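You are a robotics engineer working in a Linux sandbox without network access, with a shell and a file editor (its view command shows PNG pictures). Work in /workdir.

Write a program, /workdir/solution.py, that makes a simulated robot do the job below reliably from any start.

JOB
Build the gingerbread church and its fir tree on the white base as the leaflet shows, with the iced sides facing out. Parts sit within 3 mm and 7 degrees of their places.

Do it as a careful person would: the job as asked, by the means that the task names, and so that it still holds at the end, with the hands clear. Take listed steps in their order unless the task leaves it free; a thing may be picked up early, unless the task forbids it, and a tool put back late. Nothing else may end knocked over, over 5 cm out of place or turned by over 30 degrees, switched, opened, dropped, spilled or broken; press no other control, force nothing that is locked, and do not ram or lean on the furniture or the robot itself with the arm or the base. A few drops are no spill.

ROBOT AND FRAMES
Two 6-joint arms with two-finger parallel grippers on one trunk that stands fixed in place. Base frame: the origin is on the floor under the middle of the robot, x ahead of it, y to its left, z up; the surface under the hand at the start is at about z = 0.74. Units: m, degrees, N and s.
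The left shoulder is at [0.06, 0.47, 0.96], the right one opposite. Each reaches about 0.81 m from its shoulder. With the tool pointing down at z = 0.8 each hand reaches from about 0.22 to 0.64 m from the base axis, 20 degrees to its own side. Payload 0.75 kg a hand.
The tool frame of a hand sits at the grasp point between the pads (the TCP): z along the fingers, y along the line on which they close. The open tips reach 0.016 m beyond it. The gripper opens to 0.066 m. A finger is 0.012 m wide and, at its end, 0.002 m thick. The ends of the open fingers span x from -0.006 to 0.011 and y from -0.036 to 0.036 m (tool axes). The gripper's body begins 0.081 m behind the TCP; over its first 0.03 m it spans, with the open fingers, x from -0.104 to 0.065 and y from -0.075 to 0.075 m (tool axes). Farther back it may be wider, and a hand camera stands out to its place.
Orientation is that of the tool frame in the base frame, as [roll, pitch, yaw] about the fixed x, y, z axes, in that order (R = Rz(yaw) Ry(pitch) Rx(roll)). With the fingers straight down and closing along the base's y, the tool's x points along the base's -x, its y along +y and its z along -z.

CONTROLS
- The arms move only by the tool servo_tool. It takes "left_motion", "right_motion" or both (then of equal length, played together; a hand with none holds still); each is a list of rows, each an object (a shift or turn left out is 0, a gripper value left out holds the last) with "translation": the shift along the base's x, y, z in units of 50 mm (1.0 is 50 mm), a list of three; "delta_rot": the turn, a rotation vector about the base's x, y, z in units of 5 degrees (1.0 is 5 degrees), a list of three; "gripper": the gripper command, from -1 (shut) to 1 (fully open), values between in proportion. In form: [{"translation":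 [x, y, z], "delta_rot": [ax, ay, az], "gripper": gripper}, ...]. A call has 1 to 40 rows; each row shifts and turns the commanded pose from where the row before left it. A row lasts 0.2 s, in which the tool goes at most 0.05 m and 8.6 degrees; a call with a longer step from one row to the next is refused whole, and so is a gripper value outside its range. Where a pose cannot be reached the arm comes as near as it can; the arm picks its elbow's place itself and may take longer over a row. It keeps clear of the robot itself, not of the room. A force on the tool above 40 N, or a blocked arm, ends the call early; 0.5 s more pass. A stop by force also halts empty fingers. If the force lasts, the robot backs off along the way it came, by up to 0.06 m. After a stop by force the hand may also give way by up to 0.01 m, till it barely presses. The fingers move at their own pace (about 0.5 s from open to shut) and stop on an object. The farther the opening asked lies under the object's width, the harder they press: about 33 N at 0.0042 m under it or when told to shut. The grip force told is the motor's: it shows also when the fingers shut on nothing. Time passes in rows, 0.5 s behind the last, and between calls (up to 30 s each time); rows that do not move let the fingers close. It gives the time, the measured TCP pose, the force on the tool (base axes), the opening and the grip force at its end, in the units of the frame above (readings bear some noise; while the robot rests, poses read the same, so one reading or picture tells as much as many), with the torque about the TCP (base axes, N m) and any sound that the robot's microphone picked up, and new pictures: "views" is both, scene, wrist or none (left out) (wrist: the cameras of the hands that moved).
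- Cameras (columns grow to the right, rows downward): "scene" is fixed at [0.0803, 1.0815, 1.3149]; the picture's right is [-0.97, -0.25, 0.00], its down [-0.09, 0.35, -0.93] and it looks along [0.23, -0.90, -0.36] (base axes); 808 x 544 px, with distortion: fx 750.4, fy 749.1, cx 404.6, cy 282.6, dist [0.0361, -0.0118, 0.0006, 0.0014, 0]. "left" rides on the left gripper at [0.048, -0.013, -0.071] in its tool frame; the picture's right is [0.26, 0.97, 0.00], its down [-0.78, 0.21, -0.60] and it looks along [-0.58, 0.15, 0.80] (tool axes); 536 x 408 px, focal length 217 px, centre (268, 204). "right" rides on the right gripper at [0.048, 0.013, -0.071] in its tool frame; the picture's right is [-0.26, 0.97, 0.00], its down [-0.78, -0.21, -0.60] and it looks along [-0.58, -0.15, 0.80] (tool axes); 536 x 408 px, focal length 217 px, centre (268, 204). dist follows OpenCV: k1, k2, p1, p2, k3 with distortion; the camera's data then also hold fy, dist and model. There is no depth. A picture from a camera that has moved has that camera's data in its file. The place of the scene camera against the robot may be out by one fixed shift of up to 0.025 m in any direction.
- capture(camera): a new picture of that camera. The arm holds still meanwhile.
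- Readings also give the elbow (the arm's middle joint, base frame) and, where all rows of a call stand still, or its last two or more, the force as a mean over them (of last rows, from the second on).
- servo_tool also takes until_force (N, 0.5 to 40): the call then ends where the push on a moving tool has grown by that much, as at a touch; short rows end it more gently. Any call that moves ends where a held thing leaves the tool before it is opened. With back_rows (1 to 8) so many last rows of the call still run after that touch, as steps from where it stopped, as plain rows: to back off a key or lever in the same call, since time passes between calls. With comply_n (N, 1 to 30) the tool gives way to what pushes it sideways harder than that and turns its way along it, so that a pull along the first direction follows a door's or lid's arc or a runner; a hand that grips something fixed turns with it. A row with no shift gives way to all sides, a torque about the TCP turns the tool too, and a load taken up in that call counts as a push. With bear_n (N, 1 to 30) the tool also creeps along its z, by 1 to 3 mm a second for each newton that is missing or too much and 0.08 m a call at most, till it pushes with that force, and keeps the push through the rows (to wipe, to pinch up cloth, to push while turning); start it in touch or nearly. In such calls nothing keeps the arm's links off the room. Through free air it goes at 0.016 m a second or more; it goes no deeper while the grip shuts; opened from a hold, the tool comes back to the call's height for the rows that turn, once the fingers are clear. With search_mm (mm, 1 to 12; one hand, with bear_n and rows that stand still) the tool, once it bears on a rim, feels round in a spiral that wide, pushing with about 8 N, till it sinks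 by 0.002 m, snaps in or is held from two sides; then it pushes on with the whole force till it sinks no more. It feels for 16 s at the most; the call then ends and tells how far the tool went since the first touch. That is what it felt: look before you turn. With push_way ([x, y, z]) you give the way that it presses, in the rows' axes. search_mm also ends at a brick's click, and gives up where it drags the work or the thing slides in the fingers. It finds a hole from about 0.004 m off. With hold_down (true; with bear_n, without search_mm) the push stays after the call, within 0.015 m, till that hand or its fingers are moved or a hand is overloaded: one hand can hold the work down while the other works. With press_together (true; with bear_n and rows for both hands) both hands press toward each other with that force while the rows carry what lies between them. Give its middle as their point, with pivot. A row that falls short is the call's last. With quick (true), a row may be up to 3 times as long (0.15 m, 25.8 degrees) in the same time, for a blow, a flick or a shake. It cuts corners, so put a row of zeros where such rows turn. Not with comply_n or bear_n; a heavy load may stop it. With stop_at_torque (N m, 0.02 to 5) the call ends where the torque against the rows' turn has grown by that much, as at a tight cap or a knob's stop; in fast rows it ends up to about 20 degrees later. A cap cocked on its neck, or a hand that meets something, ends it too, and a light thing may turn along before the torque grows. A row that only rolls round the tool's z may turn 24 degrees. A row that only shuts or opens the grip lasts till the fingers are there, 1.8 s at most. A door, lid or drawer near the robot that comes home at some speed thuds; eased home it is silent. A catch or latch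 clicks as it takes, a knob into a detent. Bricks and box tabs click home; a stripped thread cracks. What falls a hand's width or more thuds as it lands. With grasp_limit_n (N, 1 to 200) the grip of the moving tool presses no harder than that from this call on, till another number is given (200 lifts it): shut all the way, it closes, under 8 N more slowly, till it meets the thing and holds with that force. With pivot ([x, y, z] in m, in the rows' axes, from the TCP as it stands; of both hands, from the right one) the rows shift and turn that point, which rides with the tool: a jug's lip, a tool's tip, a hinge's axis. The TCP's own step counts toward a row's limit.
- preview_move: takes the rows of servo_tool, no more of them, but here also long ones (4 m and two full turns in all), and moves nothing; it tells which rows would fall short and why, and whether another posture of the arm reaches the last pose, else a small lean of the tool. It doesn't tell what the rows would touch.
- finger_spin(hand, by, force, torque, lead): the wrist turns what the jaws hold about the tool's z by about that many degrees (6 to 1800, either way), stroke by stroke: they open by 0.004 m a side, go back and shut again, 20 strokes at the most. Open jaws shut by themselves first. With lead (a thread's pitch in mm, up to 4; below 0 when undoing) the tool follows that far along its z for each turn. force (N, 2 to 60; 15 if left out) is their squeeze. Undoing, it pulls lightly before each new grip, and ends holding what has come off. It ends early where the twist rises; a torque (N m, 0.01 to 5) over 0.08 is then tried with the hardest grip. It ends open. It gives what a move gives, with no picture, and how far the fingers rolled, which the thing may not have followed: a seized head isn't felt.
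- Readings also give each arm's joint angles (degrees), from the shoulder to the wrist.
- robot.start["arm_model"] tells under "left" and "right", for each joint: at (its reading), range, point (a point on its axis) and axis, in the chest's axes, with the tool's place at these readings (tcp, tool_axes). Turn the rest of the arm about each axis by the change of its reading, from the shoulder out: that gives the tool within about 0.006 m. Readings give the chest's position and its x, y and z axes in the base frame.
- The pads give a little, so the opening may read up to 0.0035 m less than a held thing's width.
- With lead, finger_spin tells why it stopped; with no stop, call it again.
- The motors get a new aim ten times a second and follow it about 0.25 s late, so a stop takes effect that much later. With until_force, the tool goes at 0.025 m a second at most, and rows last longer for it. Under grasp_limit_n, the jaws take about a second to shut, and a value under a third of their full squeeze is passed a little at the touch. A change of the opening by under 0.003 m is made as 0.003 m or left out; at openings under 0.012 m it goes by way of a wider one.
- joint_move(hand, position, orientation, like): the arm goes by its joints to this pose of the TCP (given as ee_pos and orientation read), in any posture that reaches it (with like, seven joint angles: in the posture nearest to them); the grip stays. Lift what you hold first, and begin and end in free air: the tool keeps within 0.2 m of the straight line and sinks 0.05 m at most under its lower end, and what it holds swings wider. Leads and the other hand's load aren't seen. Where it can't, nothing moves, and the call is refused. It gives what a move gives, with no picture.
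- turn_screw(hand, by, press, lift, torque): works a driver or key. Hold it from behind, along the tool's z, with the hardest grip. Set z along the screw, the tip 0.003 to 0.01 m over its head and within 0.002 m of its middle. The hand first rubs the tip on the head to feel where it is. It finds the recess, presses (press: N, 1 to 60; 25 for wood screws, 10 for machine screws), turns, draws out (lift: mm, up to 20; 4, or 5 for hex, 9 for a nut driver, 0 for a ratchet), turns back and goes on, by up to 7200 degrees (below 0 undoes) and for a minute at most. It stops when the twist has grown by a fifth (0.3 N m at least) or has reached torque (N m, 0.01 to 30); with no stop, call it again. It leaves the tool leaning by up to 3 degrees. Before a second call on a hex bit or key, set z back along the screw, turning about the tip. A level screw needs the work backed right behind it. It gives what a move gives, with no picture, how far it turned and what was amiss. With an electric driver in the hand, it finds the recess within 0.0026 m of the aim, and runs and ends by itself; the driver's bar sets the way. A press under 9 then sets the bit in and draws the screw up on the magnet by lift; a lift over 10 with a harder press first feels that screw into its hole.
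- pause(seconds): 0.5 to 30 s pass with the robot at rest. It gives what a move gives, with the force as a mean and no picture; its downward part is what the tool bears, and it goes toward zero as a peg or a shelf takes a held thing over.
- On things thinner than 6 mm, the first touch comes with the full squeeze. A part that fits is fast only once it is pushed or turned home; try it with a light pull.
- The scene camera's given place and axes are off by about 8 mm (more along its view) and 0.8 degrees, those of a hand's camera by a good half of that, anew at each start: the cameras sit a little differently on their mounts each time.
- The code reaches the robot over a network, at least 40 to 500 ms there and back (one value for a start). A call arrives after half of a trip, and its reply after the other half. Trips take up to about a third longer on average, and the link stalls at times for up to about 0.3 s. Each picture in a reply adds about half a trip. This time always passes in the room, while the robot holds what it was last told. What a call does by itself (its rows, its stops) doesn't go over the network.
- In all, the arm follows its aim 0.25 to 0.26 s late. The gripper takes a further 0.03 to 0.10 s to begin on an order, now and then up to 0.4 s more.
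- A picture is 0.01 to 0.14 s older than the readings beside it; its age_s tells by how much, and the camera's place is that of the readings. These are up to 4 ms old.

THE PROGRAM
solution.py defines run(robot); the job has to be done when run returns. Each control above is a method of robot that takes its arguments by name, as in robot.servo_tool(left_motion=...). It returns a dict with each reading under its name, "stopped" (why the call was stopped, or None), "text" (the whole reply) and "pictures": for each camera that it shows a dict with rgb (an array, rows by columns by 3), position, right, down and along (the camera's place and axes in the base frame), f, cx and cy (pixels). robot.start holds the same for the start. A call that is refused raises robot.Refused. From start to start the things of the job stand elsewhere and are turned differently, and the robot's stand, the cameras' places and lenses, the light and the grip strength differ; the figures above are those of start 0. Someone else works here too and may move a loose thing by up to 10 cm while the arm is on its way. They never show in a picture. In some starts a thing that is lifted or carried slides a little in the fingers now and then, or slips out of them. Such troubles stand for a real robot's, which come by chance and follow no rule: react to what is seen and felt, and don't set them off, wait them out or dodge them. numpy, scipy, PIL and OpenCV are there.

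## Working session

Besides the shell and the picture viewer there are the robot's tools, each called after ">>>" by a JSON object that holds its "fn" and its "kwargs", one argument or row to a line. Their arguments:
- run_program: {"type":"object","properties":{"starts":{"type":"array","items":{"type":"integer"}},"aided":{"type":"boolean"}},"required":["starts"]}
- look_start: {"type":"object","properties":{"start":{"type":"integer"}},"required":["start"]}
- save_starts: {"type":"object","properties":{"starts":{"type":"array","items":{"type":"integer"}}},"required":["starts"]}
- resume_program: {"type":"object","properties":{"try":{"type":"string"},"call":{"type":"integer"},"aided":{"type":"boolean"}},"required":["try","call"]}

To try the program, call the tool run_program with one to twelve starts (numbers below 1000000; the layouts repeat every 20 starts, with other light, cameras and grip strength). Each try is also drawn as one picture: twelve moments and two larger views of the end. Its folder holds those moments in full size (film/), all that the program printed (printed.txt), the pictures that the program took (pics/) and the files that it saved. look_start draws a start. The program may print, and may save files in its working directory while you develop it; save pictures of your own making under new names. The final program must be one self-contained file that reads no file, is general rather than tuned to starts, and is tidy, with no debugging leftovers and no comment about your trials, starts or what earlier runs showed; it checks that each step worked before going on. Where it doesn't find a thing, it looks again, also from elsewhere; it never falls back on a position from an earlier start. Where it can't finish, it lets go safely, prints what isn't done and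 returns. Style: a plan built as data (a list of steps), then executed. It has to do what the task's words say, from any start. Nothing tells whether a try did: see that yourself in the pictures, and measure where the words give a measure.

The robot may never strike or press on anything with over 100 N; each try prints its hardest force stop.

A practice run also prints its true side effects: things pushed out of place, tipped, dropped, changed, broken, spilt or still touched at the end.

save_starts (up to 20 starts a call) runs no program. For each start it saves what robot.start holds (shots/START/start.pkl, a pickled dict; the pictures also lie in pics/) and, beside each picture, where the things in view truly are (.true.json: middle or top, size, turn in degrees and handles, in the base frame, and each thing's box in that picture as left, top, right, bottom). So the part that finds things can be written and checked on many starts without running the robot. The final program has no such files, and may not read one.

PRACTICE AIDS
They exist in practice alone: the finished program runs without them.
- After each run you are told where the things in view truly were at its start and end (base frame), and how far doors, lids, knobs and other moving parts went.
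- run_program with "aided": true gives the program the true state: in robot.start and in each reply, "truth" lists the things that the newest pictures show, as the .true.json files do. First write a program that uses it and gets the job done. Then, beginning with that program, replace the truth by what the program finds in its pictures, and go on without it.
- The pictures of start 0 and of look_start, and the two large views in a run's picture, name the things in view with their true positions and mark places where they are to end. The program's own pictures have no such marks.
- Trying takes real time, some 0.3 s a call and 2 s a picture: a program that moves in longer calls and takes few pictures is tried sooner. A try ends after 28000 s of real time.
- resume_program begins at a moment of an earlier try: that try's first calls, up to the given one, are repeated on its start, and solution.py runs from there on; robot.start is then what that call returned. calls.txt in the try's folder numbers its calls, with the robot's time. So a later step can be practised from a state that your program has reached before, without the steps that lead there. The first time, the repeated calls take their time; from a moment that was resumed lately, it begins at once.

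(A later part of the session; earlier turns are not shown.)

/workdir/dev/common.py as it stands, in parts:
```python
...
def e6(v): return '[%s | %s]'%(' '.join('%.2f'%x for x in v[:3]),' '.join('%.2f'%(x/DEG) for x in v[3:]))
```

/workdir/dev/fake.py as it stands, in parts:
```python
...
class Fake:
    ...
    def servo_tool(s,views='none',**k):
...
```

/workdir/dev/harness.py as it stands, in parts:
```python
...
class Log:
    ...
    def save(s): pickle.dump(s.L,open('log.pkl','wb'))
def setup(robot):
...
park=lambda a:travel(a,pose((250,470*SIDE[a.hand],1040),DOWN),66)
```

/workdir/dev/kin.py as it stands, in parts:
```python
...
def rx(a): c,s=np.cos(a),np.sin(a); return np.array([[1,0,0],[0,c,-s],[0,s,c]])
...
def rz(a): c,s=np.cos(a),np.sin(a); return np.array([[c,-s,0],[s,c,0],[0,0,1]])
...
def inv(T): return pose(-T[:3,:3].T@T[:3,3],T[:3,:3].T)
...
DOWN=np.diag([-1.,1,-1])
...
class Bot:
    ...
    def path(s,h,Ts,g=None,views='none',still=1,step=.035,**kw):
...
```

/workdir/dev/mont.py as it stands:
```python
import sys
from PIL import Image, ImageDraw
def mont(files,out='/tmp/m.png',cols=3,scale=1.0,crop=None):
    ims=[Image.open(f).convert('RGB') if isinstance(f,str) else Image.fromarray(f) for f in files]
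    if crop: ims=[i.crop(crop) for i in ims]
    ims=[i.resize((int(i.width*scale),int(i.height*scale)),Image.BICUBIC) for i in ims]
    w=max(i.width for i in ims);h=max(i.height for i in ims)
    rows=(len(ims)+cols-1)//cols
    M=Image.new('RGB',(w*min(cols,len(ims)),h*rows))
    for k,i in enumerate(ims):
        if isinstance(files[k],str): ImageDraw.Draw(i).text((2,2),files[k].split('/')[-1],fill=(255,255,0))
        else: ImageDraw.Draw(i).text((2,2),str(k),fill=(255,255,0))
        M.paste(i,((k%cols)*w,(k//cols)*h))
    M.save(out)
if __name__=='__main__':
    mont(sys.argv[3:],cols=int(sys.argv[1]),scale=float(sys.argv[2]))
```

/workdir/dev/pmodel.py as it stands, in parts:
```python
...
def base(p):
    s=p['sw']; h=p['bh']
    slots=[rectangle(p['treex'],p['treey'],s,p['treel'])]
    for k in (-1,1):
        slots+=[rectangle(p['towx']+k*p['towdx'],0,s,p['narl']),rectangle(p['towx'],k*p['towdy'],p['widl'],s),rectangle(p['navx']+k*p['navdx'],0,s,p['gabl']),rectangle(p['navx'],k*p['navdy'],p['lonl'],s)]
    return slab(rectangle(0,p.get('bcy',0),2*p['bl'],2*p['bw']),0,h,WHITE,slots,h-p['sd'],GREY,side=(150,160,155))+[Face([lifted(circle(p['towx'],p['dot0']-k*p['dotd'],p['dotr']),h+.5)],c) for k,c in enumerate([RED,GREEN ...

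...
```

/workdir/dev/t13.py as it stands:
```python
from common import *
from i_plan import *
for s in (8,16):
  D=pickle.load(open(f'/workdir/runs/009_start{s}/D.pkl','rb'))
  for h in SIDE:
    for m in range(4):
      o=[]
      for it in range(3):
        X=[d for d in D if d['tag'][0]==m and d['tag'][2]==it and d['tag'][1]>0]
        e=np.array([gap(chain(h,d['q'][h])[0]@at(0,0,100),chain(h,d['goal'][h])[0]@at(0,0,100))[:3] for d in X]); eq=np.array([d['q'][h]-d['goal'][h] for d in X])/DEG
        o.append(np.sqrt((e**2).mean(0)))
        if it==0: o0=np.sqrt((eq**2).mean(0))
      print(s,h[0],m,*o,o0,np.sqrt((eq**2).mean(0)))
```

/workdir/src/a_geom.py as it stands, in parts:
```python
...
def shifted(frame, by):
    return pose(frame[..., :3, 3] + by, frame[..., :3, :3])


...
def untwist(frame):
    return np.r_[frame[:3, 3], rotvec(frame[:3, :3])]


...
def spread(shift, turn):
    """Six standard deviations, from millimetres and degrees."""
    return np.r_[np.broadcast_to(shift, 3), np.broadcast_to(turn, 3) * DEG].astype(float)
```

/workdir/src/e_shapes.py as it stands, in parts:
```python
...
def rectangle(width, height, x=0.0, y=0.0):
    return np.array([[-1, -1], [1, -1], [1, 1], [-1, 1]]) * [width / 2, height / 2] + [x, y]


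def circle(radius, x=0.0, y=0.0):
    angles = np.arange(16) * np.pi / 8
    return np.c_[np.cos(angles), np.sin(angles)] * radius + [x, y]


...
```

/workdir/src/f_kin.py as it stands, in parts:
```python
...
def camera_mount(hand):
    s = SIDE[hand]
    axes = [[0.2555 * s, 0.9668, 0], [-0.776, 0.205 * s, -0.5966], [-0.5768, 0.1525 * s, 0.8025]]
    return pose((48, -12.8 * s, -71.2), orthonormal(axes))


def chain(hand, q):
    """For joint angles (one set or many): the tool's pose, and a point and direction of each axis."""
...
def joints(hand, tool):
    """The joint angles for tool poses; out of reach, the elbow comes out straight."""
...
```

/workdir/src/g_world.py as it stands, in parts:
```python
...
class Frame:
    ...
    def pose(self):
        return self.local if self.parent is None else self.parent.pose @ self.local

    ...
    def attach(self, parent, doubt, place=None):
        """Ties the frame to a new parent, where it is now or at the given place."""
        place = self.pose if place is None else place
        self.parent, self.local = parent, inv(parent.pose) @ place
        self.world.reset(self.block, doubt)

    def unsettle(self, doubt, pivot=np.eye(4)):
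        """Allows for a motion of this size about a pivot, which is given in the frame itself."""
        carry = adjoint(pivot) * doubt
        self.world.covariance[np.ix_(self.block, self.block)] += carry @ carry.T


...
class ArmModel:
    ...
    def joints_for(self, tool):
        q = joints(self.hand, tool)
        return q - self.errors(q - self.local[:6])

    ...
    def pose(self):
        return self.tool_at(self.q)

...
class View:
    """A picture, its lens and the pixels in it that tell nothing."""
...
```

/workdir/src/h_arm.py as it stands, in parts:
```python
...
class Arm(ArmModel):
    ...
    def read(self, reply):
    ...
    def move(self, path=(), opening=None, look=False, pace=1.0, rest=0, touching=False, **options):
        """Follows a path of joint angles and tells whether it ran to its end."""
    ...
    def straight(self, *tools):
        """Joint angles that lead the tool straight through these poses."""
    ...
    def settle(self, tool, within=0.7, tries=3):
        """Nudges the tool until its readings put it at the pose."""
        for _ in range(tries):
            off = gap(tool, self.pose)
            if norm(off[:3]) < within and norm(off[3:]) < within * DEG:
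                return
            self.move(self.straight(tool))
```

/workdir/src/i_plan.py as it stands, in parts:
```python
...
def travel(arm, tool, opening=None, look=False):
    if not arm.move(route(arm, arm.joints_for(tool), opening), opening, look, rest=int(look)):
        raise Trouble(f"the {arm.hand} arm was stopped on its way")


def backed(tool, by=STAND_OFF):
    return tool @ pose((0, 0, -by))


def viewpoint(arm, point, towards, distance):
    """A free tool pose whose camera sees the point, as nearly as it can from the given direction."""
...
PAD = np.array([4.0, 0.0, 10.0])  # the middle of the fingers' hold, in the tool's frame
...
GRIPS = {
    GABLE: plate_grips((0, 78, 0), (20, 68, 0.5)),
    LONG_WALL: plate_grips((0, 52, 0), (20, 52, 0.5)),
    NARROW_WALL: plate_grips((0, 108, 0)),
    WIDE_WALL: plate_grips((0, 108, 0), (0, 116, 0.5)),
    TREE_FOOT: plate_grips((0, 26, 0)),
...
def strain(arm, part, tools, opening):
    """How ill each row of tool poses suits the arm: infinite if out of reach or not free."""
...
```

```bash
cd /workdir/dev; ls ../runs/006_start4; cat > t15.py <<'E'
from common import *
import kin
from i_plan import *
for s in (4,11):
  L=pickle.load(open(f'/workdir/runs/006_start{s}/log.pkl','rb'))
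  for j in ('j0','j3','j4','j5'):
    X=[r for r in L if r.get('tag') in (j,'pre'+j[1])]
    T=[View(r['pictures']['left']).told@inv(camera_mount('left')) for r in X]; q=np.array([joints('left',t) for t in T])/DEG; q-=q[0]
    print(s,j)
    for k in {'j0':(0,5,3),'j3':(3,5),'j4':(4,3,2),'j5':(5,3)}[j]: print('   q%d'%k,q[:,k])
E
python3 t15.py
```

```text
calls.txt
film
film.png
log.pkl
out.txt
pics
printed.txt
solution.py
4 j0
   q0 [ 0.     -0.0079 -0.0087 -0.0018 -0.0029 -0.0023 -0.0187 -0.0189 -0.0488 -0.0774 -0.1449 -0.3228 -0.3304 -0.3378 -0.3716 -0.4099]
   q5 [ 0.     -0.0068 -0.0104 -0.0024 -0.0048 -0.0048 -0.0446 -0.0441 -0.1357 -0.157  -0.0657 -0.0871 -0.0864 -0.0909 -0.0846 -0.0737]
   q3 [0.     0.0042 0.0079 0.0072 0.0119 0.0097 0.0263 0.0268 0.0266 0.005  0.0121 0.0207 0.0217 0.0233 0.0228 0.0029]
4 j3
   q3 [ 0.      0.641   0.6336  0.6299  0.6257  0.64    0.6337  0.633   0.0337  0.0247 -0.3353 -0.3414 -0.9416 -0.9459]
   q5 [ 0.     -0.1832 -0.1859 -0.1859 -0.1853 -0.2144 -0.2064 -0.2163 -0.0524 -0.0567 -0.0086 -0.0045  0.1521  0.1503]
4 j4
   q4 [ 0.      0.0117  0.026   0.0134  0.0266  0.0317  0.0452  0.0529  0.1712 -0.0373 -0.0534 -0.0388 -0.5667 -0.5764]
   q3 [ 0.     -0.0022 -0.0052 -0.0065 -0.009  -0.0159 -0.0158 -0.0143 -0.0146 -0.1025 -0.1075 -0.1134  0.0749  0.0795]
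   q2 [ 0.     -0.0067  0.0051  0.0626  0.0875  0.1307  0.126   0.1058  0.0577  0.0156  0.0222 -0.0037 -0.0372 -0.0192]
4 j5
   q5 [ 0.      0.0007 -0.0021  0.4997  0.4916  0.4914  0.1924  0.1925 -0.1183 -0.1264 -0.4889 -0.4899]
   q3 [ 0.      0.0018  0.0056 -0.0844 -0.087  -0.0857 -0.0958 -0.098  -0.0865 -0.0868 -0.0807 -0.0793]
11 j0
   q0 [ 0.     -0.0047  0.0495  0.1668  0.2089  0.2122  0.2141  0.2153  0.216   0.2175  0.2114  0.2135  0.0251  0.0221 -0.0272 -0.1102]
   q5 [0.     0.1373 0.0897 0.0967 0.0906 0.094  0.0964 0.0947 0.0963 0.1004 0.0967 0.1101 0.1102 0.1125 0.1107 0.099 ]
   q3 [ 0.      0.0021 -0.051  -0.0507 -0.1073 -0.12   -0.1276 -0.1319 -0.1349 -0.141  -0.1445 -0.1384  0.0411  0.052   0.0558  0.0538]
11 j3
   q3 [ 0.      0.0172  0.022   0.7082  0.5438  0.5337  0.522  -0.0921 -0.1637 -0.1889 -0.8164 -0.8415 -0.8438 -0.9256]
   q5 [ 0.     -0.0061  0.0538 -0.1372 -0.0928 -0.0456 -0.0267  0.1738 -0.0631 -0.0579  0.136   0.1395  0.1325 -0.1878]
11 j4
   q4 [0.     0.1036 0.122  0.9975 0.9938 1.0225 0.8184 0.8327 0.666  0.6544 0.5818 0.5825 0.5214 0.4442]
   q3 [ 0.     -0.0146 -0.0113  0.0311  0.0379  0.3825  0.3818  0.3812  0.4002  0.3998  0.3946  0.3949  0.3783  0.3707]
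   q2 [ 0.      0.0402  0.146   0.0101  0.0153 -0.0374 -0.0222 -0.0474 -0.0916 -0.0847 -0.0455 -0.0818 -0.2373 -0.2509]
11 j5
   q5 [ 0.      0.4406  0.5244  0.6059  0.6265  0.6436  0.4075  0.4045  0.2339  0.2335 -0.3829 -0.4215]
   q3 [ 0.     -0.0791 -0.0821  0.1128  0.0786  0.0689  0.0605  0.0574  0.0042 -0.0029 -0.0546 -0.0633]
```

```bash
cd /workdir/dev; cat > plot.py <<'E'
import numpy as np,cv2
def scat(x,y,title='',n=380,line=False):
    im=np.full((n,n,3),255,np.uint8); x=np.asarray(x,float); Y=np.asarray(y,float).reshape(len(x),-1)
    f=lambda v,a:((v-a.min())/(np.ptp(a)+1e-9)*(n-50)+25)
    for c,y in zip([(0,0,200),(200,0,0),(0,150,0),(0,0,0),(200,0,200),(0,180,180)],Y.T):
        P=np.c_[f(x,x),n-f(y,Y)].astype(np.int32)
        for p in P: cv2.circle(im,tuple(map(int,p)),2,c,-1)
        if line: cv2.polylines(im,[P],False,c)
    cv2.putText(im,'%s x%.2f..%.2f y%.2f..%.2f'%(title,x.min(),x.max(),Y.min(),Y.max()),(14,12),0,.42,(0,0,0)); cv2.rectangle(im,(0,0),(n-1,n-1),(0,0,0)); return im
E
cat > t16.py <<'E'
from common import *
from i_plan import *
from plot import scat
ims=[]
for s,h in ((8,'left'),(16,'right')):
  D=pickle.load(open(f'/workdir/runs/009_start{s}/D.pkl','rb'))
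  T0=chain(h,D[100]['q'][h])[0]
  a=np.array([gap(chain(h,d['seq'][h][-1])[0],T0) for d in D]); m=np.array([gap(chain(h,d['q'][h])[0],T0) for d in D]); az=D[100]['q'][h][0]
  R=rz(az); a=np.c_[a[:,:3]@R,a[:,3:]@R/DEG]; m=np.c_[m[:,:3]@R,m[:,3:]@R/DEG]
  for sl in (slice(0,96),slice(99,192)):
    for k in (0,2,3,4,5): ims.append(scat(a[sl,k],m[sl,k],'rad tan z rollr pitch yaw'.split()[k]))
mont(ims,cols=5)
E
python3 t16.py
```

```text
(no output)
```

View /tmp/m.png

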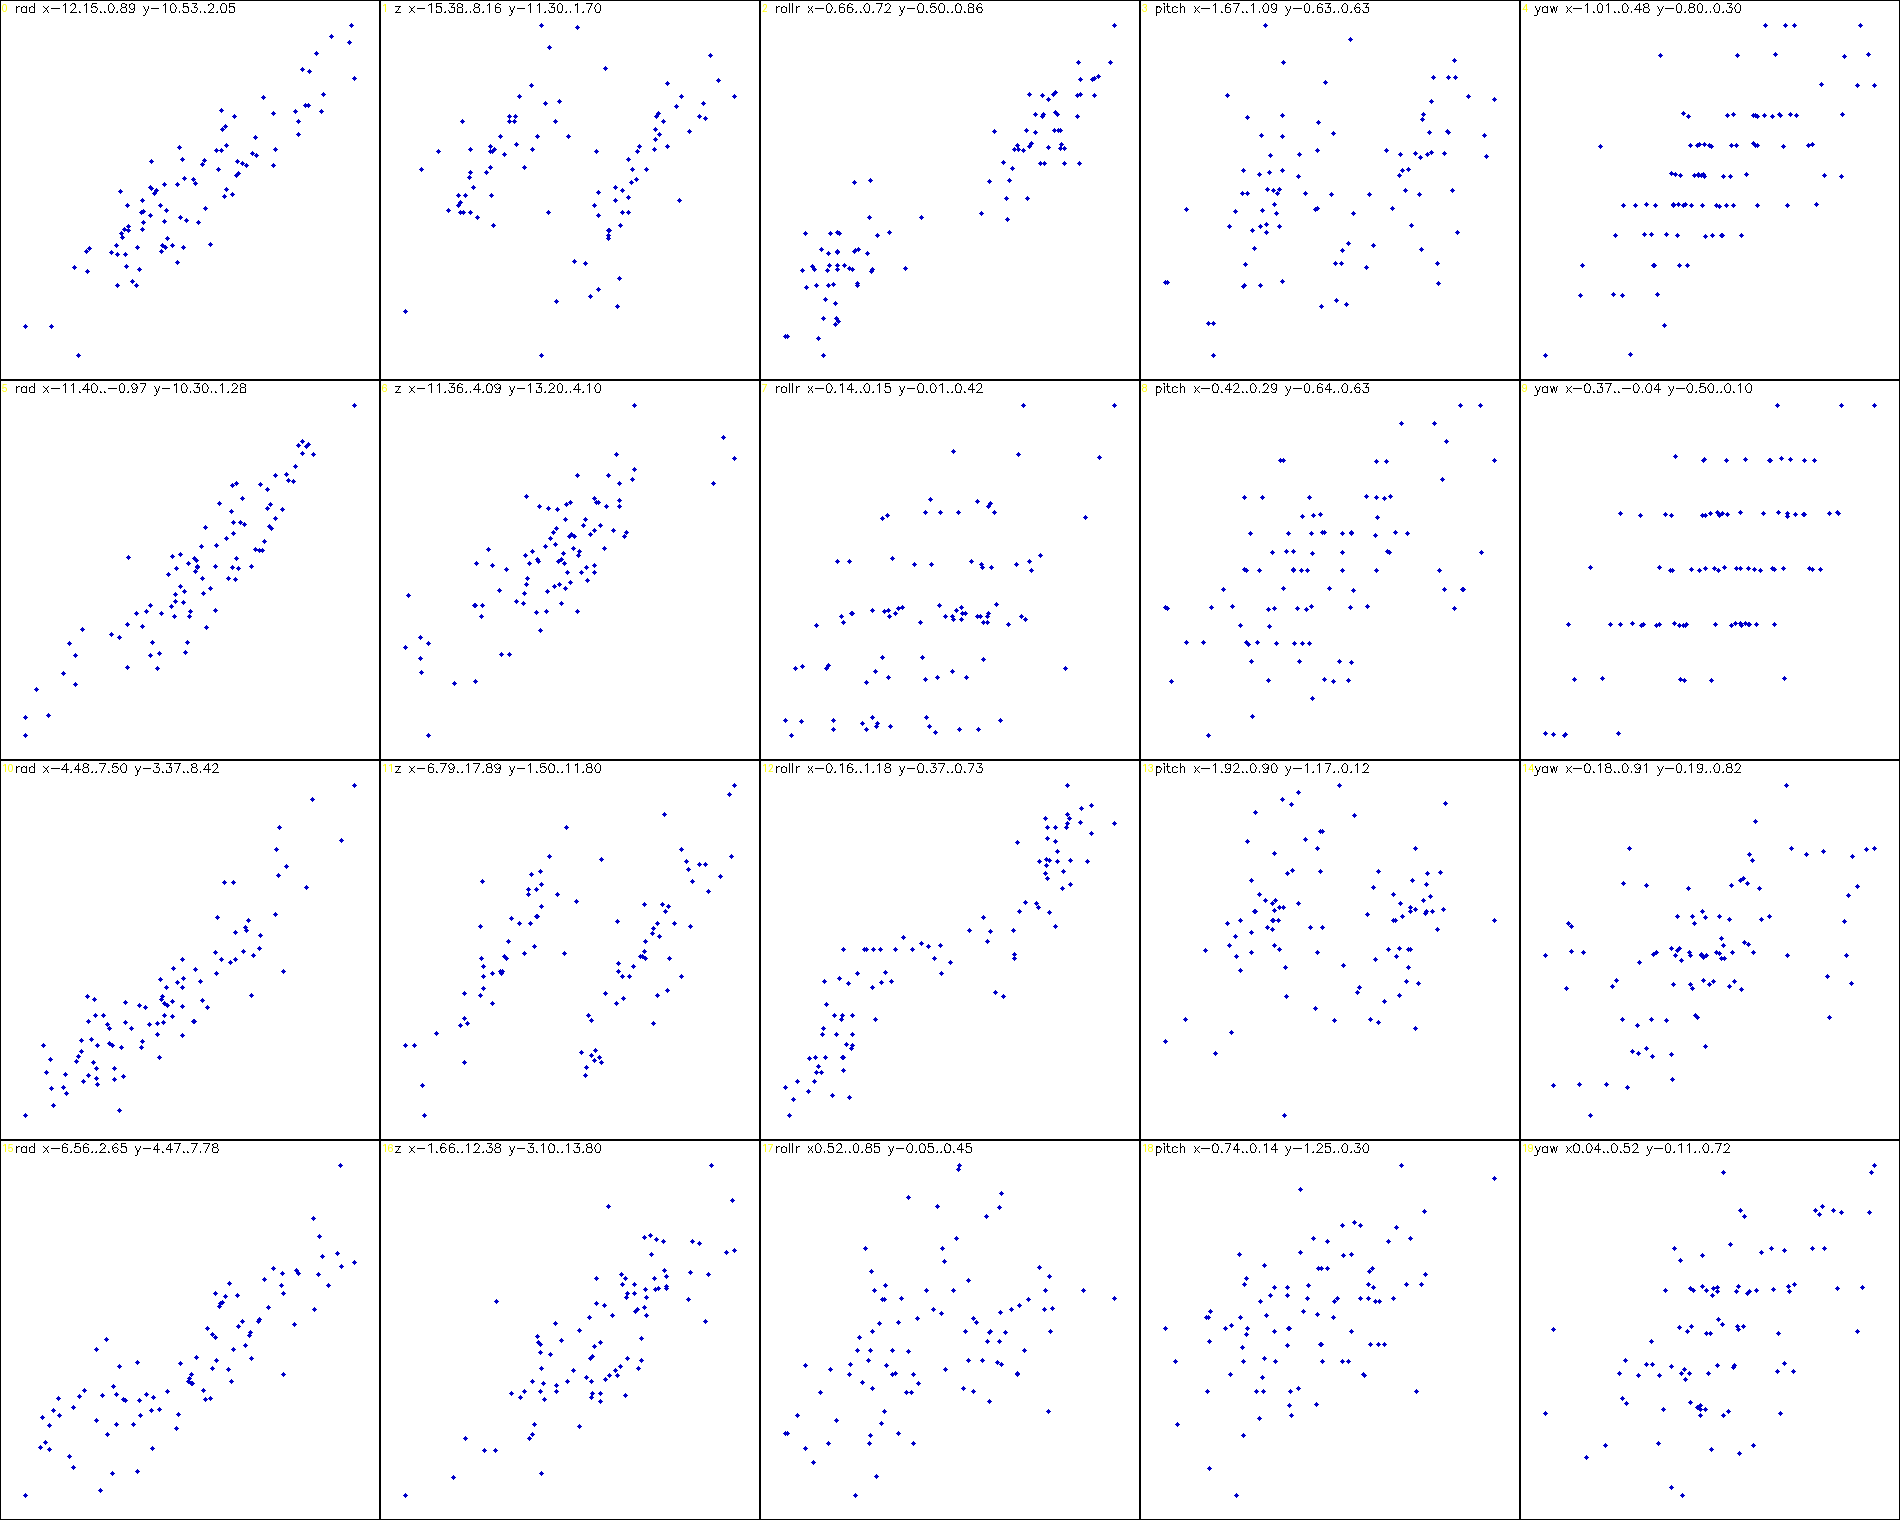

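```bash
cd /workdir; cat > solution.py <<'E'
import sys; sys.path.insert(0,'/workdir/dev')
from harness import *
def servo(robot,w,A,log,R):
        D=[]
        for a in A.values(): park(a)
        for h,a in A.items(): travel(a,pose((430,130*SIDE[h],930),rz(-90*DEG*SIDE[h])@DOWN),30)
        aim={h:a.wanted+a.lead for h,a in A.items()}; home={h:a.pose for h,a in A.items()}
        def send(seq,tag,goal,**kw):
            rows={}
            for h in A:
                T=chain(h,np.vstack([aim[h],seq[h]]))[0]; aim[h]=np.array(seq[h][-1])
                rows[h+'_motion']=[{'translation':(s[:3]/50).tolist(),'delta_rot':(s[3:]/DEG/5).tolist()} for s in (gap(b,c) for c,b in zip(T,T[1:]))]
                if tag[0]==5: r=robot.joint_move(hand=h,position=(T[-1][:3,3]/1000).tolist(),orientation=Rotation.from_matrix(T[-1][:3,:3]).as_euler('xyz',degrees=True).tolist())
            if tag[0]!=5: r=robot.servo_tool(**rows,**kw)
            for a in A.values(): a.read(r)
            D.append(dict(tag=tag,seq=seq,goal=goal,q={h:a.q for h,a in A.items()},r={k:v for k,v in r.items() if k not in('truth','pictures')}))
        wig=np.array([0,0,0,0,0,1.])*DEG
        for m in (0,1,2,3,4,5):
            off={h:aim[h]-A[h].q-A[h].lead for h in A}
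            for k in range(16 if m<5 else 8):
                goal={h:a.joints_for(shifted(home[h],R.normal(0,2.5,3))) for h,a in A.items()}
                for it in range(3):
                    seq={}
                    for h,a in A.items():
                        a.lead=np.clip(a.lead+12*(goal[h]-a.q),-STICTION,STICTION); c=goal[h]+a.lead+off[h]
                        seq[h]=[[c,c+2*wig,c],[c,c+4*wig,c-4*wig,c+2*wig,c],[c],[c],[c],[c]][m]
                    send(seq,(m,k,it),goal,**[{},{},{'until_force':40},{'comply_n':30},{'quick':True},{}][m])
                    for h,a in A.items(): off[h]=aim[h]-a.q-a.lead
            pickle.dump(D,open('D.pkl','wb'))
def insert(robot,w,A,log,R):
    hand='left'; a=A[hand]; park(a.other)
    find=lambda sh:[t for t in w.things if t.shape is sh][0]
    for d in ((-.5,SIDE[hand]*.3,1),(-.2,SIDE[hand],.8)):
        travel(a,viewpoint(a,w.base.pose[:3,3],np.array(d),200),66,True); log(a,'survey',w.base)
    sh,slot=(WIDE_WALL,at(-50,-26,18))
    p=find(sh); S=lambda:w.base.pose@slot
    G=GRIPS[p.shape]; tools=np.array([g.tool for g in G]); T=p.pose@tools
    g=G[np.argmin(strain(a,p,np.stack([backed(T),T,shifted(T,UP*30)],1),G[0].opening)+[g.cost for g in G]+.1*np.abs(a.joints_for(T)[:,5]))]
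    travel(a,backed(p.pose@g.tool),g.opening,True); log(a,'above',p)
    a.move(a.straight(p.pose@g.tool),pace=.5); a.settle(p.pose@g.tool,1.2,2); a.move(look=True); log(a,'at',p); pad=pose(PAD)
    a.move(opening=4.8,rest=3); p.unsettle(spread(.3,(1.5,.3,.5)))
    w.pin(p,a,pad,inv(g.tool),spread((50,.3,50),(1,50,1))); a.move(look=True); log(a,'shut',p)
    p.attach(a,spread(.2,.2)); a.held=p; first=p.local
    a.move(a.straight(shifted(a.pose,UP*30)),pace=.2); p.unsettle(spread((.3,.1,.3),1),inv(p.local)@pad); a.move(look=True); log(a,'lift',p)
    go=lambda poses,**k:a.move(a.straight(*[S()@x@inv(p.local) for x in poses]),**k)
    now=lambda:untwist(inv(S())@p.pose)
    inhand=lambda:e6(untwist(inv(pad)@p.local@inv(first)@pad))
    travel(a,S()@at(0,0,15)@inv(p.local),look=True); log(a,'over '+inhand(),p)
    for k in range(27):
        v=k%3; ex,ey=0,[0,-1,1,0,-2,2,0,-3,3][k//3]; th=[0,0,4][v]*DEG
        P=lambda y,z,t=th:pose((ex,ey+y,z+4*np.sin(t)),rx(t))
        mid=0
        go([P(0,12),P(mid,5)],pace=.3); p.unsettle(spread((.5,.1,.5),(.5,1,.5)),inv(p.local)@pad); a.move(look=True); log(a,'pre '+inhand(),p)
        tz=[t['foot_top_z'][0] for t in a.reply['truth'] if 'wide' in t['name']]; b=now()
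        if v==0: go([P(0,-5)],pace=.03,touching=True)
        else:
            n=36; go([P(mid+2.*np.sin(i*np.pi/3)*min(1,(n-i)/12),2-i/n*7) for i in range(1,n+1)],touching=True)
        c=now(); f=a.force; d=None
        if c[2]<-1.2:
            go([P(-ey,-7,0),P(-ey,-10,0)],pace=.1,touching=True); d='%.1f %.1f'%(now()[2],a.force[2])
        log.p('TRY',k,'v',v,'ey',ey,inhand(),'true z %.0f'%(max(tz)*1000-768),b[:3],c[:3],f[2],d)
        a.move(a.straight(shifted(a.pose,UP*(14-now()[2]))),pace=.15)
def run(robot):
    w,A,log=setup(robot); R=np.random.default_rng(1)
    try: (insert if w.off[1]>20 else servo)(robot,w,A,log,R)
    except Exception: traceback.print_exc(file=log.out)
    log.save()
E
cd dev; python3 fake.py 16; tail -3 /tmp/fk/out.txt; python3 fake.py 0; tail -3 /tmp/fk/out.txt
```

```text
132 316.79999999999245 13.721458673477173
TRY 25 v 1 ey 3 [-0.00 0.00 -0.00 | 0.00 0.00 0.00] true z -18 [ -4.8195  -0.2943 -11.0267] [ 3.3518  3.2489 -0.8158] -0.3 None
#35 l pre [-0.00 0.00 -0.00 | 0.00 0.00 0.00] 304.89999999999304 w8.0 0.0 [-0.9  1.3 -0.3] ('wide tower wall', 581, 0.0)
TRY 26 v 2 ey 3 [-0.00 0.00 -0.00 | 0.00 0.00 0.00] true z -18 [ -4.9061  -0.1517 -10.6718] [ 2.2694  3.3849 -1.9136] -0.3 -10.1 -0.3
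244 392.39999999999117 2.255028486251831
    if tag[0]==5: r=robot.joint_move(hand=h,position=(T[-1][:3,3]/1000).tolist(),orientation=Rotation.from_matrix(T[-1][:3,:3]).as_euler('xyz',degrees=True).tolist())
                    ^^^^^^^^^^^^^^^^
AttributeError: 'Fake' object has no attribute 'joint_move'
```

>>> {"fn": "run_program", "kwargs": {
  "starts": [8,16],
  "aided": true
}}

```text
start 8: the program ran to its end; ended at 361 s after 292 calls; force stops 0; side effects: none; picture: runs/010_start8/film.png
truly, at the start (base frame, m): gingerbread gable wall middle [0.53, -0.27, 0.802], turned -90.0 degrees; gingerbread gable wall middle [0.53, -0.415, 0.802], turned -90.0 degrees; gingerbread long wall middle [0.44, -0.285, 0.785], turned -90.0 degrees; gingerbread long wall middle [0.44, -0.425, 0.785], turned -90.0 degrees; gingerbread narrow tower wall middle [0.53, 0.34, 0.813], turned -90.0 degrees; gingerbread narrow tower wall middle [0.53, 0.255, 0.813], turned -90.0 degrees; gingerbread wide tower wall middle [0.53, 0.165, 0.813], turned -90.0 degrees; gingerbread wide tower wall middle [0.425, 0.325, 0.813], turned -90.0 degrees; gingerbread spire foot middle [0.425, 0.17, 0.779], turned -90.0 degrees; gingerbread spire top middle [0.425, 0.245, 0.804], turned -90.0 degrees; gingerbread fir tree foot middle [0.315, 0.21, 0.777], turned -90.0 degrees; gingerbread fir tree top middle [0.315, 0.31, 0.787], turned -90.0 degrees; gingerbread roof middle [0.3, -0.15, 0.762], turned -90.0 degrees; gingerbread roof middle [0.3, 0.04, 0.762], turned -90.0 degrees; peppermint stick middle [0.295, -0.38, 0.763], turned -90.0 degrees; gingerbread tower lid middle [0.353, -0.355, 0.757], turned -154.0 degrees
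truly, at the end (base frame, m): gingerbread gable wall middle [0.53, -0.27, 0.802], turned -90.0 degrees; gingerbread gable wall middle [0.53, -0.415, 0.802], turned -90.0 degrees; gingerbread long wall middle [0.44, -0.285, 0.785], turned -90.0 degrees; gingerbread long wall middle [0.44, -0.425, 0.785], turned -90.0 degrees; gingerbread narrow tower wall middle [0.53, 0.34, 0.813], turned -90.0 degrees; gingerbread narrow tower wall middle [0.53, 0.255, 0.813], turned -90.0 degrees; gingerbread wide tower wall middle [0.53, 0.165, 0.813], turned -90.0 degrees; gingerbread wide tower wall middle [0.425, 0.325, 0.813], turned -90.0 degrees; gingerbread spire foot middle [0.425, 0.17, 0.779], turned -90.0 degrees; gingerbread spire top middle [0.425, 0.245, 0.804], turned -90.0 degrees; gingerbread fir tree foot middle [0.315, 0.21, 0.777], turned -90.0 degrees; gingerbread fir tree top middle [0.315, 0.31, 0.787], turned -90.0 degrees; gingerbread roof middle [0.3, -0.15, 0.762], turned -90.0 degrees; gingerbread roof middle [0.3, 0.04, 0.762], turned -90.0 degrees; peppermint stick middle [0.295, -0.38, 0.763], turned -90.0 degrees; gingerbread tower lid middle [0.353, -0.355, 0.757], turned -154.0 degrees

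start 16: the program ran to its end; ended at 335 s after 132 calls; force stops 0; side effects: church tower back is still touched; picture: runs/010_start16/film.png
truly, at the start (base frame, m): gingerbread gable wall middle [0.48, -0.22, 0.802], turned -90.0 degrees; gingerbread gable wall middle [0.48, -0.365, 0.802], turned -90.0 degrees; gingerbread long wall middle [0.39, -0.235, 0.785], turned -90.0 degrees; gingerbread long wall middle [0.39, -0.375, 0.785], turned -90.0 degrees; gingerbread narrow tower wall middle [0.48, 0.39, 0.813], turned -90.0 degrees; gingerbread narrow tower wall middle [0.48, 0.305, 0.813], turned -90.0 degrees; gingerbread wide tower wall middle [0.48, 0.215, 0.813], turned -90.0 degrees; gingerbread wide tower wall middle [0.375, 0.375, 0.813], turned -90.0 degrees; gingerbread spire foot middle [0.375, 0.22, 0.779], turned -90.0 degrees; gingerbread spire top middle [0.375, 0.295, 0.804], turned -90.0 degrees; gingerbread fir tree foot middle [0.265, 0.26, 0.777], turned -90.0 degrees; gingerbread fir tree top middle [0.265, 0.36, 0.787], turned -90.0 degrees; gingerbread roof middle [0.25, -0.1, 0.762], turned -90.0 degrees; gingerbread roof middle [0.25, 0.09, 0.762], turned -90.0 degrees; peppermint stick middle [0.245, -0.33, 0.763], turned -90.0 degrees; gingerbread tower lid middle [0.325, -0.259, 0.757], turned 37.0 degrees
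truly, at the end (base frame, m): gingerbread gable wall middle [0.48, -0.22, 0.802], turned -90.0 degrees; gingerbread gable wall middle [0.48, -0.365, 0.802], turned -90.0 degrees; gingerbread long wall middle [0.39, -0.235, 0.785], turned -90.0 degrees; gingerbread long wall middle [0.39, -0.375, 0.785], turned -90.0 degrees; gingerbread narrow tower wall middle [0.48, 0.39, 0.813], turned -90.0 degrees; gingerbread narrow tower wall middle [0.48, 0.305, 0.813], turned -90.0 degrees; gingerbread wide tower wall middle [0.381, 0.05, 0.849], turned -90.0 degrees; gingerbread wide tower wall middle [0.375, 0.375, 0.813], turned -90.0 degrees; gingerbread spire foot middle [0.375, 0.22, 0.779], turned -90.0 degrees; gingerbread spire top middle [0.375, 0.295, 0.804], turned -90.0 degrees; gingerbread fir tree foot middle [0.265, 0.26, 0.777], turned -90.0 degrees; gingerbread fir tree top middle [0.265, 0.36, 0.787], turned -90.0 degrees; gingerbread roof middle [0.25, -0.1, 0.762], turned -90.0 degrees; gingerbread roof middle [0.25, 0.09, 0.762], turned -90.0 degrees; peppermint stick middle [0.245, -0.33, 0.763], turned -90.0 degrees; gingerbread tower lid middle [0.325, -0.259, 0.757], turned 37.0 degrees
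```

```bash
cd /workdir/dev; grep -v "^#" ../runs/010_start16/out.txt; tail -3 ../runs/010_start8/out.txt; sed -i 's/for s in (8,16)/for s in (8,)/; s/009_start/010_start/; s/for m in range(4)/for m in sorted({d["tag"][0] for d in D})/' t13.py; python3 t13.py
```

```text
TRY 0 v 0 ey 0 [0.39 -0.10 0.40 | 0.11 0.14 -0.19] true z 8 [ 0.76 -0.05  6.35] [-0.32  0.74 -1.34] 3.7 -5.6 2.7
TRY 1 v 1 ey 0 [0.50 -0.10 0.35 | 0.40 -0.01 -0.29] true z 6 [ 0.32 -0.88  4.66] [-0.23  1.65  0.34] -1.0 None
TRY 2 v 2 ey 0 [0.52 -0.06 0.47 | 0.55 -0.04 -0.26] true z 2 [-2.46 -0.59  0.53] [3.27 1.1  0.93] -0.9 None
TRY 3 v 0 ey -1 [0.54 -0.04 0.57 | 0.70 -0.02 -0.22] true z 10 [ 0.9  -2.12  8.92] [ 3.15  2.21 -0.28] 3.1 None
TRY 4 v 1 ey -1 [0.55 -0.03 0.69 | 0.75 -0.02 -0.20] true z 2 [ 0.27 -0.31  0.44] [-1.38 -2.72 -1.01] 1.3 None
TRY 5 v 2 ey -1 [0.52 -0.01 0.83 | 0.79 -0.04 -0.13] true z 6 [-0.68 -1.    3.75] [ 2.98 -1.17  2.55] 2.2 None
TRY 6 v 0 ey 1 [0.50 0.01 0.92 | 0.77 -0.05 0.01] true z 10 [1.78 1.82 8.14] [-1.71  1.39 -1.16] 5.2 None
TRY 7 v 1 ey 1 [0.53 0.02 0.85 | 0.81 -0.05 -0.13] true z 7 [0.62 0.43 4.7 ] [ 0.54  1.76 -0.57] 1.5 None
TRY 8 v 2 ey 1 [0.48 0.05 1.09 | 0.88 -0.01 -0.02] true z 6 [0.2  1.27 3.62] [-1.6   0.59  0.56] -1.6 None
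TRY 9 v 0 ey 0 [0.51 0.06 1.19 | 0.92 0.01 0.05] true z 10 [-0.38  2.94  7.56] [ 1.08 -1.22 -3.14] 3.2 -8.4 3.0
TRY 10 v 1 ey 0 [0.45 0.08 1.35 | 0.66 0.29 0.21] true z 7 [0.97 0.58 3.88] [ 1.   -2.54 -1.5 ] -0.2 -2.3 8.3
TRY 11 v 2 ey 0 [0.50 0.09 1.24 | 1.39 1.32 -0.07] true z 4 [-5.24 -0.38  1.7 ] [2.4  0.84 0.78] 1.7 None
TRY 12 v 0 ey -2 [0.52 0.13 1.25 | 1.34 1.42 -0.08] true z 8 [-0.08 -1.43  5.83] [-1.22 -1.42 -2.29] 3.2 -6.0 3.5
TRY 13 v 1 ey -2 [0.50 0.17 1.47 | 0.86 -0.04 -0.07] true z 8 [ 5.1  -1.78  6.49] [-1.32  1.42 -2.23] 4.2 -2.3 8.6
TRY 14 v 2 ey -2 [0.51 0.17 1.25 | 1.49 1.86 -0.14] true z 6 [-4.78 -3.02  4.4 ] [ 2.04 -2.18  0.56] 1.2 None
TRY 15 v 0 ey 2 [0.46 0.20 1.23 | 1.42 1.99 -0.03] true z 10 [-0.05  5.04  7.24] [ 1.43  0.07 -2.96] 1.5 -8.9 0.8
TRY 16 v 1 ey 2 [0.44 0.21 2.09 | 0.77 2.16 0.13] true z 8 [-0.37  5.51  5.22] [ 2.51  1.79 -2.43] 3.6 -2.8 7.4
TRY 17 v 2 ey 2 [0.31 0.25 1.68 | 0.28 3.06 0.15] true z 5 [-5.87  4.24  1.89] [3.35 3.57 3.17] 0.5 None
TRY 18 v 0 ey 0 [0.31 0.25 1.44 | 0.42 3.03 0.12] true z 12 [1.06 1.31 9.56] [-1.78  0.91 -2.22] 7.8 -3.3 12.3
TRY 19 v 1 ey 0 [0.03 0.25 0.70 | 0.58 5.43 0.07] true z 13 [-2.29  0.29 10.67] [ 1.57 -0.72 -4.88] 0.8 -8.5 3.5
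TRY 20 v 2 ey 0 [0.10 0.26 0.89 | 0.67 5.90 -0.12] true z 5 [-2.09 -0.45  1.89] [ 4.16 -0.4   2.79] 2.9 None
TRY 21 v 0 ey -3 [0.13 0.26 0.67 | 0.76 5.90 -0.20] true z 10 [-0.28 -0.41  7.29] [ 0.6  -5.63 -1.92] 3.0 -1.8 8.5
TRY 22 v 1 ey -3 [0.23 0.24 0.40 | 1.37 6.45 -0.42] true z 8 [-1.65 -2.76  5.38] [ 2.68 -5.41 -1.28] 2.4 -1.2 8.6
TRY 23 v 2 ey -3 [0.19 0.25 0.57 | 1.24 6.53 -0.29] true z 5 [-2.12 -2.02  2.14] [ 4.37 -4.32  0.43] 1.1 None
TRY 24 v 0 ey 3 [0.17 0.27 0.77 | 1.07 6.56 -0.20] true z 10 [1.01 5.53 7.68] [ 3.87  1.81 -0.37] 2.4 None
TRY 25 v 1 ey 3 [0.15 0.27 0.82 | 1.02 6.61 -0.17] true z 6 [-0.72  8.21  3.56] [ 2.81 -0.98  1.23] 1.0 None
TRY 26 v 2 ey 3 [0.16 0.28 0.80 | 0.97 6.59 -0.23] true z 6 [-0.29  3.28  3.41] [1.1  0.9  0.92] 1.4 None
#0 l start 0.0 w66.1 0.0 [ 0.2 -0.4  0.8] None
#1 r start 0.0 w66.1 0.1 [ 0.4  0.2 -0.5] None
8 l 0 [2.   2.62 1.04] [1.99 2.66 1.73] [2.21 2.7  1.21] [0.08 0.17 0.23 0.46 0.34 0.32] [0.07 0.11 0.25 0.49 0.39 0.31]
8 l 1 [1.84 2.95 0.95] [2.22 3.22 1.18] [1.9  2.98 1.64] [0.1  0.14 0.21 0.53 0.41 0.4 ] [0.09 0.09 0.36 0.51 0.54 0.43]
8 l 2 [1.93 1.67 1.67] [1.12 1.44 0.87] [1.42 1.77 1.4 ] [0.12 0.26 0.34 0.23 0.36 0.15] [0.07 0.14 0.29 0.32 0.38 0.21]
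8 l 3 [1.52 1.59 1.46] [1.09 1.38 0.77] [1.68 1.53 1.5 ] [0.08 0.26 0.38 0.27 0.27 0.12] [0.08 0.16 0.21 0.34 0.25 0.2 ]
8 l 4 [1.25 1.67 1.03] [1.16 1.04 1.  ] [1.16 1.63 1.24] [0.1  0.25 0.38 0.29 0.27 0.17] [0.1  0.16 0.2  0.34 0.27 0.18]
8 l 5 [1.07 1.42 1.01] [1.15 1.88 0.6 ] [0.72 1.99 0.47] [0.09 0.11 0.23 0.34 0.22 0.07] [0.08 0.05 0.04 0.29 0.23 0.13]
8 r 0 [2.34 1.56 1.47] [2.55 1.8  1.34] [2.48 1.2  1.09] [0.1  0.19 0.27 0.47 0.34 0.27] [0.1  0.13 0.3  0.47 0.31 0.33]
8 r 1 [2.57 1.98 1.48] [2.77 1.84 1.28] [2.54 2.08 1.19] [0.07 0.19 0.36 0.58 0.38 0.32] [0.13 0.09 0.27 0.58 0.37 0.34]
8 r 2 [1.17 1.6  1.26] [0.84 1.1  0.7 ] [1.31 1.4  0.93] [0.09 0.24 0.33 0.28 0.31 0.26] [0.09 0.17 0.24 0.25 0.22 0.26]
8 r 3 [1.51 1.31 1.08] [1.63 1.42 0.85] [1.38 1.25 0.86] [0.07 0.21 0.24 0.24 0.18 0.19] [0.08 0.14 0.22 0.27 0.26 0.2 ]
8 r 4 [1.36 1.69 0.99] [1.18 1.38 1.05] [1.29 1.18 0.72] [0.11 0.23 0.4  0.27 0.31 0.21] [0.11 0.13 0.12 0.26 0.2  0.21]
8 r 5 [1.26 0.78 0.99] [1.26 0.55 0.81] [1.11 0.88 0.83] [0.08 0.28 0.42 0.18 0.41 0.19] [0.1  0.17 0.21 0.25 0.22 0.22]
```

```bash
cd /workdir/dev; cat > t17.py <<'E'
from common import *
from i_plan import *
from plot import scat
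ims=[]
D=pickle.load(open(sys.argv[1],'rb'))
for h in SIDE:
  for m in sorted({d['tag'][0] for d in D}):
    X=[d for d in D if d['tag'][0]==m][2:]
    q=np.array([d['q'][h] for d in X])/DEG; aim=np.array([d['seq'][h][-1] for d in X])/DEG; o=[]
    for j in range(6):
      c,d=np.meshgrid(np.mean(aim[:,j]-q[:,j])+np.arange(-.3,.3,.01),np.arange(0,1.2,.01)); c,d=c.ravel()[:,None],d.ravel()[:,None]
      r=np.sqrt(((np.clip(q[:-1,j],aim[1:,j]-c-d,aim[1:,j]-c+d)-q[1:,j])**2).mean(1)); k=r.argmin(); o.append((c[k,0],d[k,0],r[k]))
      if h=='left' and m in (0,1,5): ims.append(scat(np.diff(q[:,j]),(aim-q)[1:,j],'m%d j%d'%(m,j),300))
    o=np.array(o).T; print(h[0],m,'c',o[0],'d',o[1],'res',o[2])
mont(ims,cols=6)
E
python3 t17.py ../runs/010_start8/D.pkl
```

```text
l 0 c [-0.19 -0.34  0.27  0.16 -0.09 -0.31] d [0.13 0.85 0.33 0.07 0.02 0.01] res [0.06 0.12 0.25 0.08 0.19 0.14]
l 1 c [-0.26 -0.28  0.3   0.22 -0.08 -0.44] d [0.13 0.76 0.2  0.04 0.   0.  ] res [0.06 0.08 0.19 0.1  0.18 0.17]
l 2 c [-0.29 -0.28  0.38  0.26 -0.09 -0.42] d [0.21 0.96 0.5  0.19 0.23 0.12] res [0.07 0.12 0.22 0.12 0.26 0.14]
l 3 c [-0.32 -0.01 -0.07  0.29  0.06 -0.43] d [0.15 0.89 0.46 0.19 0.18 0.13] res [0.06 0.08 0.2  0.13 0.19 0.12]
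l 4 c [-0.35 -0.1  -0.07  0.32  0.1  -0.51] d [0.17 0.89 0.48 0.2  0.21 0.12] res [0.09 0.12 0.24 0.16 0.2  0.12]
l 5 c [ 0.   -1.21 -0.4  -0.04 -0.04 -0.05] d [0.19 0.76 0.29 0.16 0.1  0.19] res [0.05 0.04 0.11 0.14 0.1  0.13]
r 0 c [ 0.11  0.16 -0.34 -0.1   0.25 -0.5 ] d [0.12 0.78 0.26 0.07 0.07 0.02] res [0.07 0.14 0.23 0.09 0.17 0.18]
r 1 c [ 0.12  0.17 -0.42 -0.14  0.29 -0.47] d [0.14 0.73 0.23 0.02 0.04 0.  ] res [0.06 0.08 0.22 0.08 0.16 0.14]
r 2 c [ 0.08  0.07 -0.28 -0.11  0.21 -0.34] d [0.19 0.87 0.46 0.22 0.22 0.1 ] res [0.08 0.17 0.31 0.13 0.22 0.15]
r 3 c [ 0.08  0.31 -0.6  -0.13  0.35 -0.36] d [0.19 0.84 0.41 0.2  0.14 0.15] res [0.07 0.1  0.18 0.12 0.2  0.14]
r 4 c [ 0.1   0.34 -0.59 -0.12  0.27 -0.38] d [0.19 0.89 0.47 0.2  0.2  0.11] res [0.09 0.14 0.27 0.14 0.21 0.14]
r 5 c [ 0.02 -1.19 -0.42  0.06 -0.03 -0.05] d [0.17 0.85 0.4  0.22 0.24 0.07] res [0.06 0.12 0.21 0.11 0.23 0.12]
```

View /tmp/m.png

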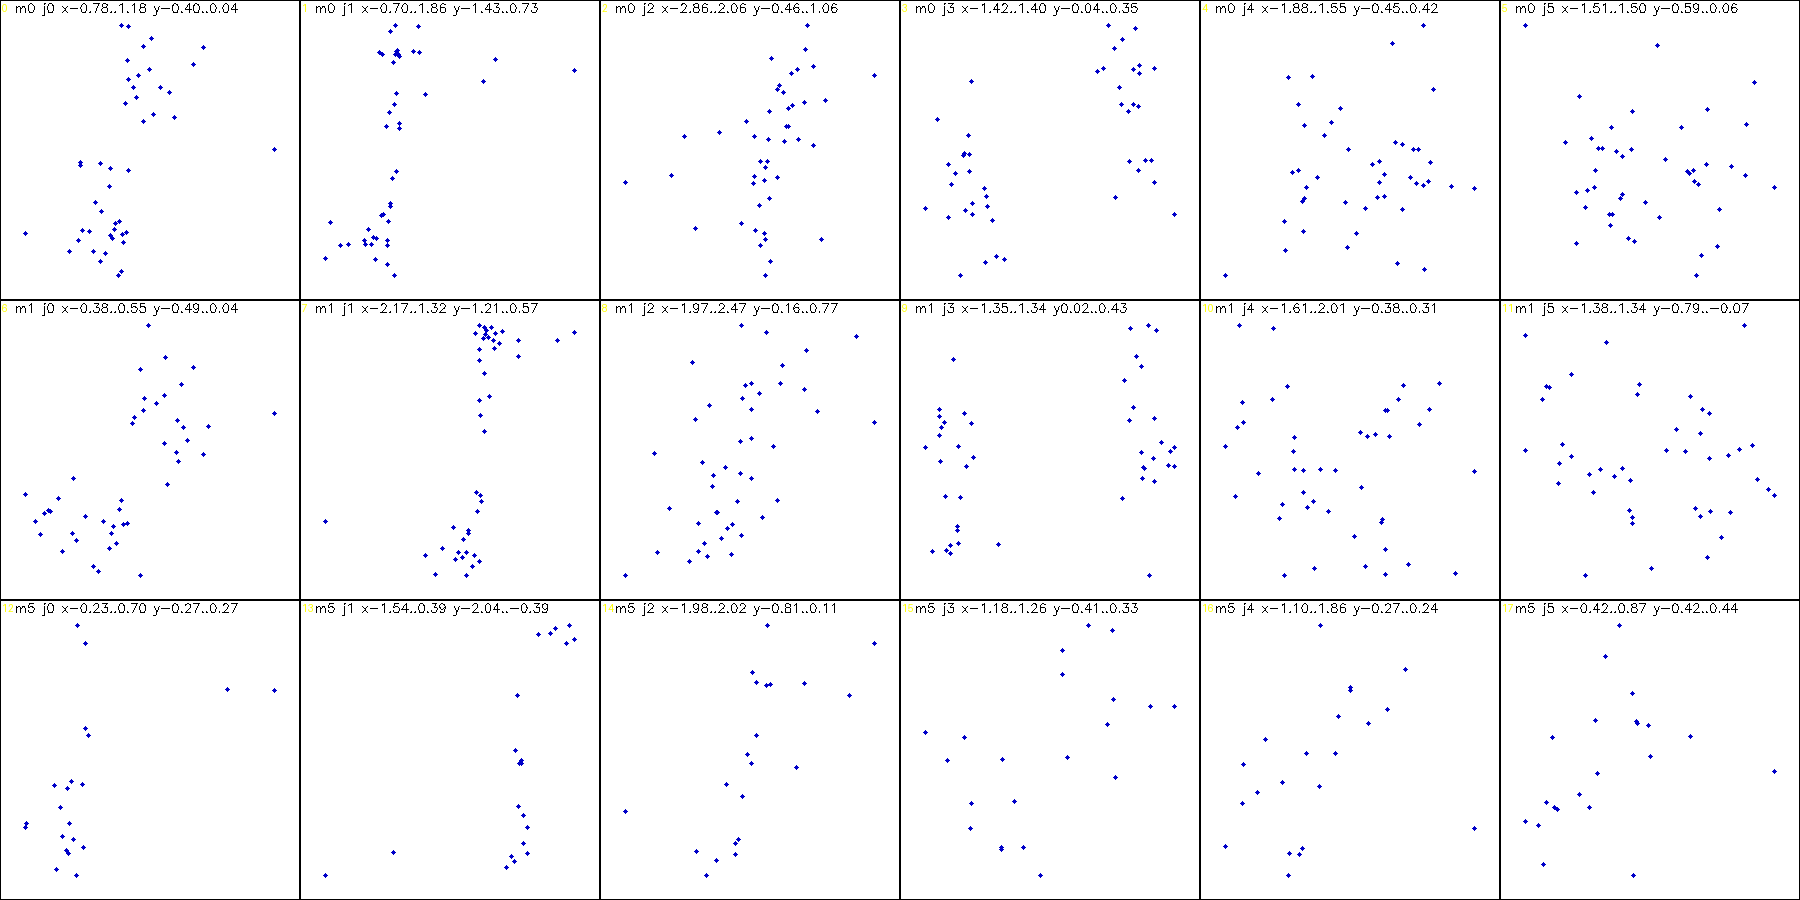

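```bash
cd /workdir/dev; cat > t18.py <<'E'
from common import *
from i_plan import *
from plot import scat
ims=[]
D=pickle.load(open('../runs/010_start8/D.pkl','rb'))
X=[d for d in D if d['tag'][0] in (0,1)][2:]
for h in SIDE:
    q=np.array([d['q'][h] for d in X])/DEG; aim=np.array([d['seq'][h][-1] for d in X])/DEG; e=aim-q
    ja=np.array([d['r'][h+'_joint angles'] for d in X])[:,[0,1,3,4,5,6]]
    print((np.abs(ja)-np.abs(q)).std(0)); print(np.corrcoef(e.T))
    for j in (3,4,5):
        ims.append(scat(aim[:,j],q[:,j],'q vs aim j%d'%j))
    ims.append(scat(range(len(e)),e[:,4],'e4',line=True));ims.append(scat(range(len(e)),e[:,5],'e5',line=True))
    for j in (2,3,4,5):
        ims.append(scat(aim[:,j],e[:,j],'e vs aim j%d'%j))
    ims.append(scat(aim[:,5]-aim[:,0],e[:,5],'e5 vs yaw'))
mont(ims,cols=5)
E
python3 t18.py
```

```text
[0.03 0.04 0.06 0.04 0.06 0.05]
[[ 1.    0.05 -0.05 -0.28 -0.02  0.44]
 [ 0.05  1.   -0.67 -0.12  0.33  0.01]
 [-0.05 -0.67  1.    0.15 -0.56 -0.06]
 [-0.28 -0.12  0.15  1.   -0.06 -0.43]
 [-0.02  0.33 -0.56 -0.06  1.   -0.04]
 [ 0.44  0.01 -0.06 -0.43 -0.04  1.  ]]
[0.03 0.04 0.06 0.04 0.06 0.04]
[[ 1.   -0.05  0.05 -0.04 -0.17  0.12]
 [-0.05  1.   -0.65 -0.01  0.33 -0.06]
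 [ 0.05 -0.65  1.    0.   -0.7   0.1 ]
 [-0.04 -0.01  0.    1.    0.03 -0.24]
 [-0.17  0.33 -0.7   0.03  1.   -0.18]
 [ 0.12 -0.06  0.1  -0.24 -0.18  1.  ]]
```

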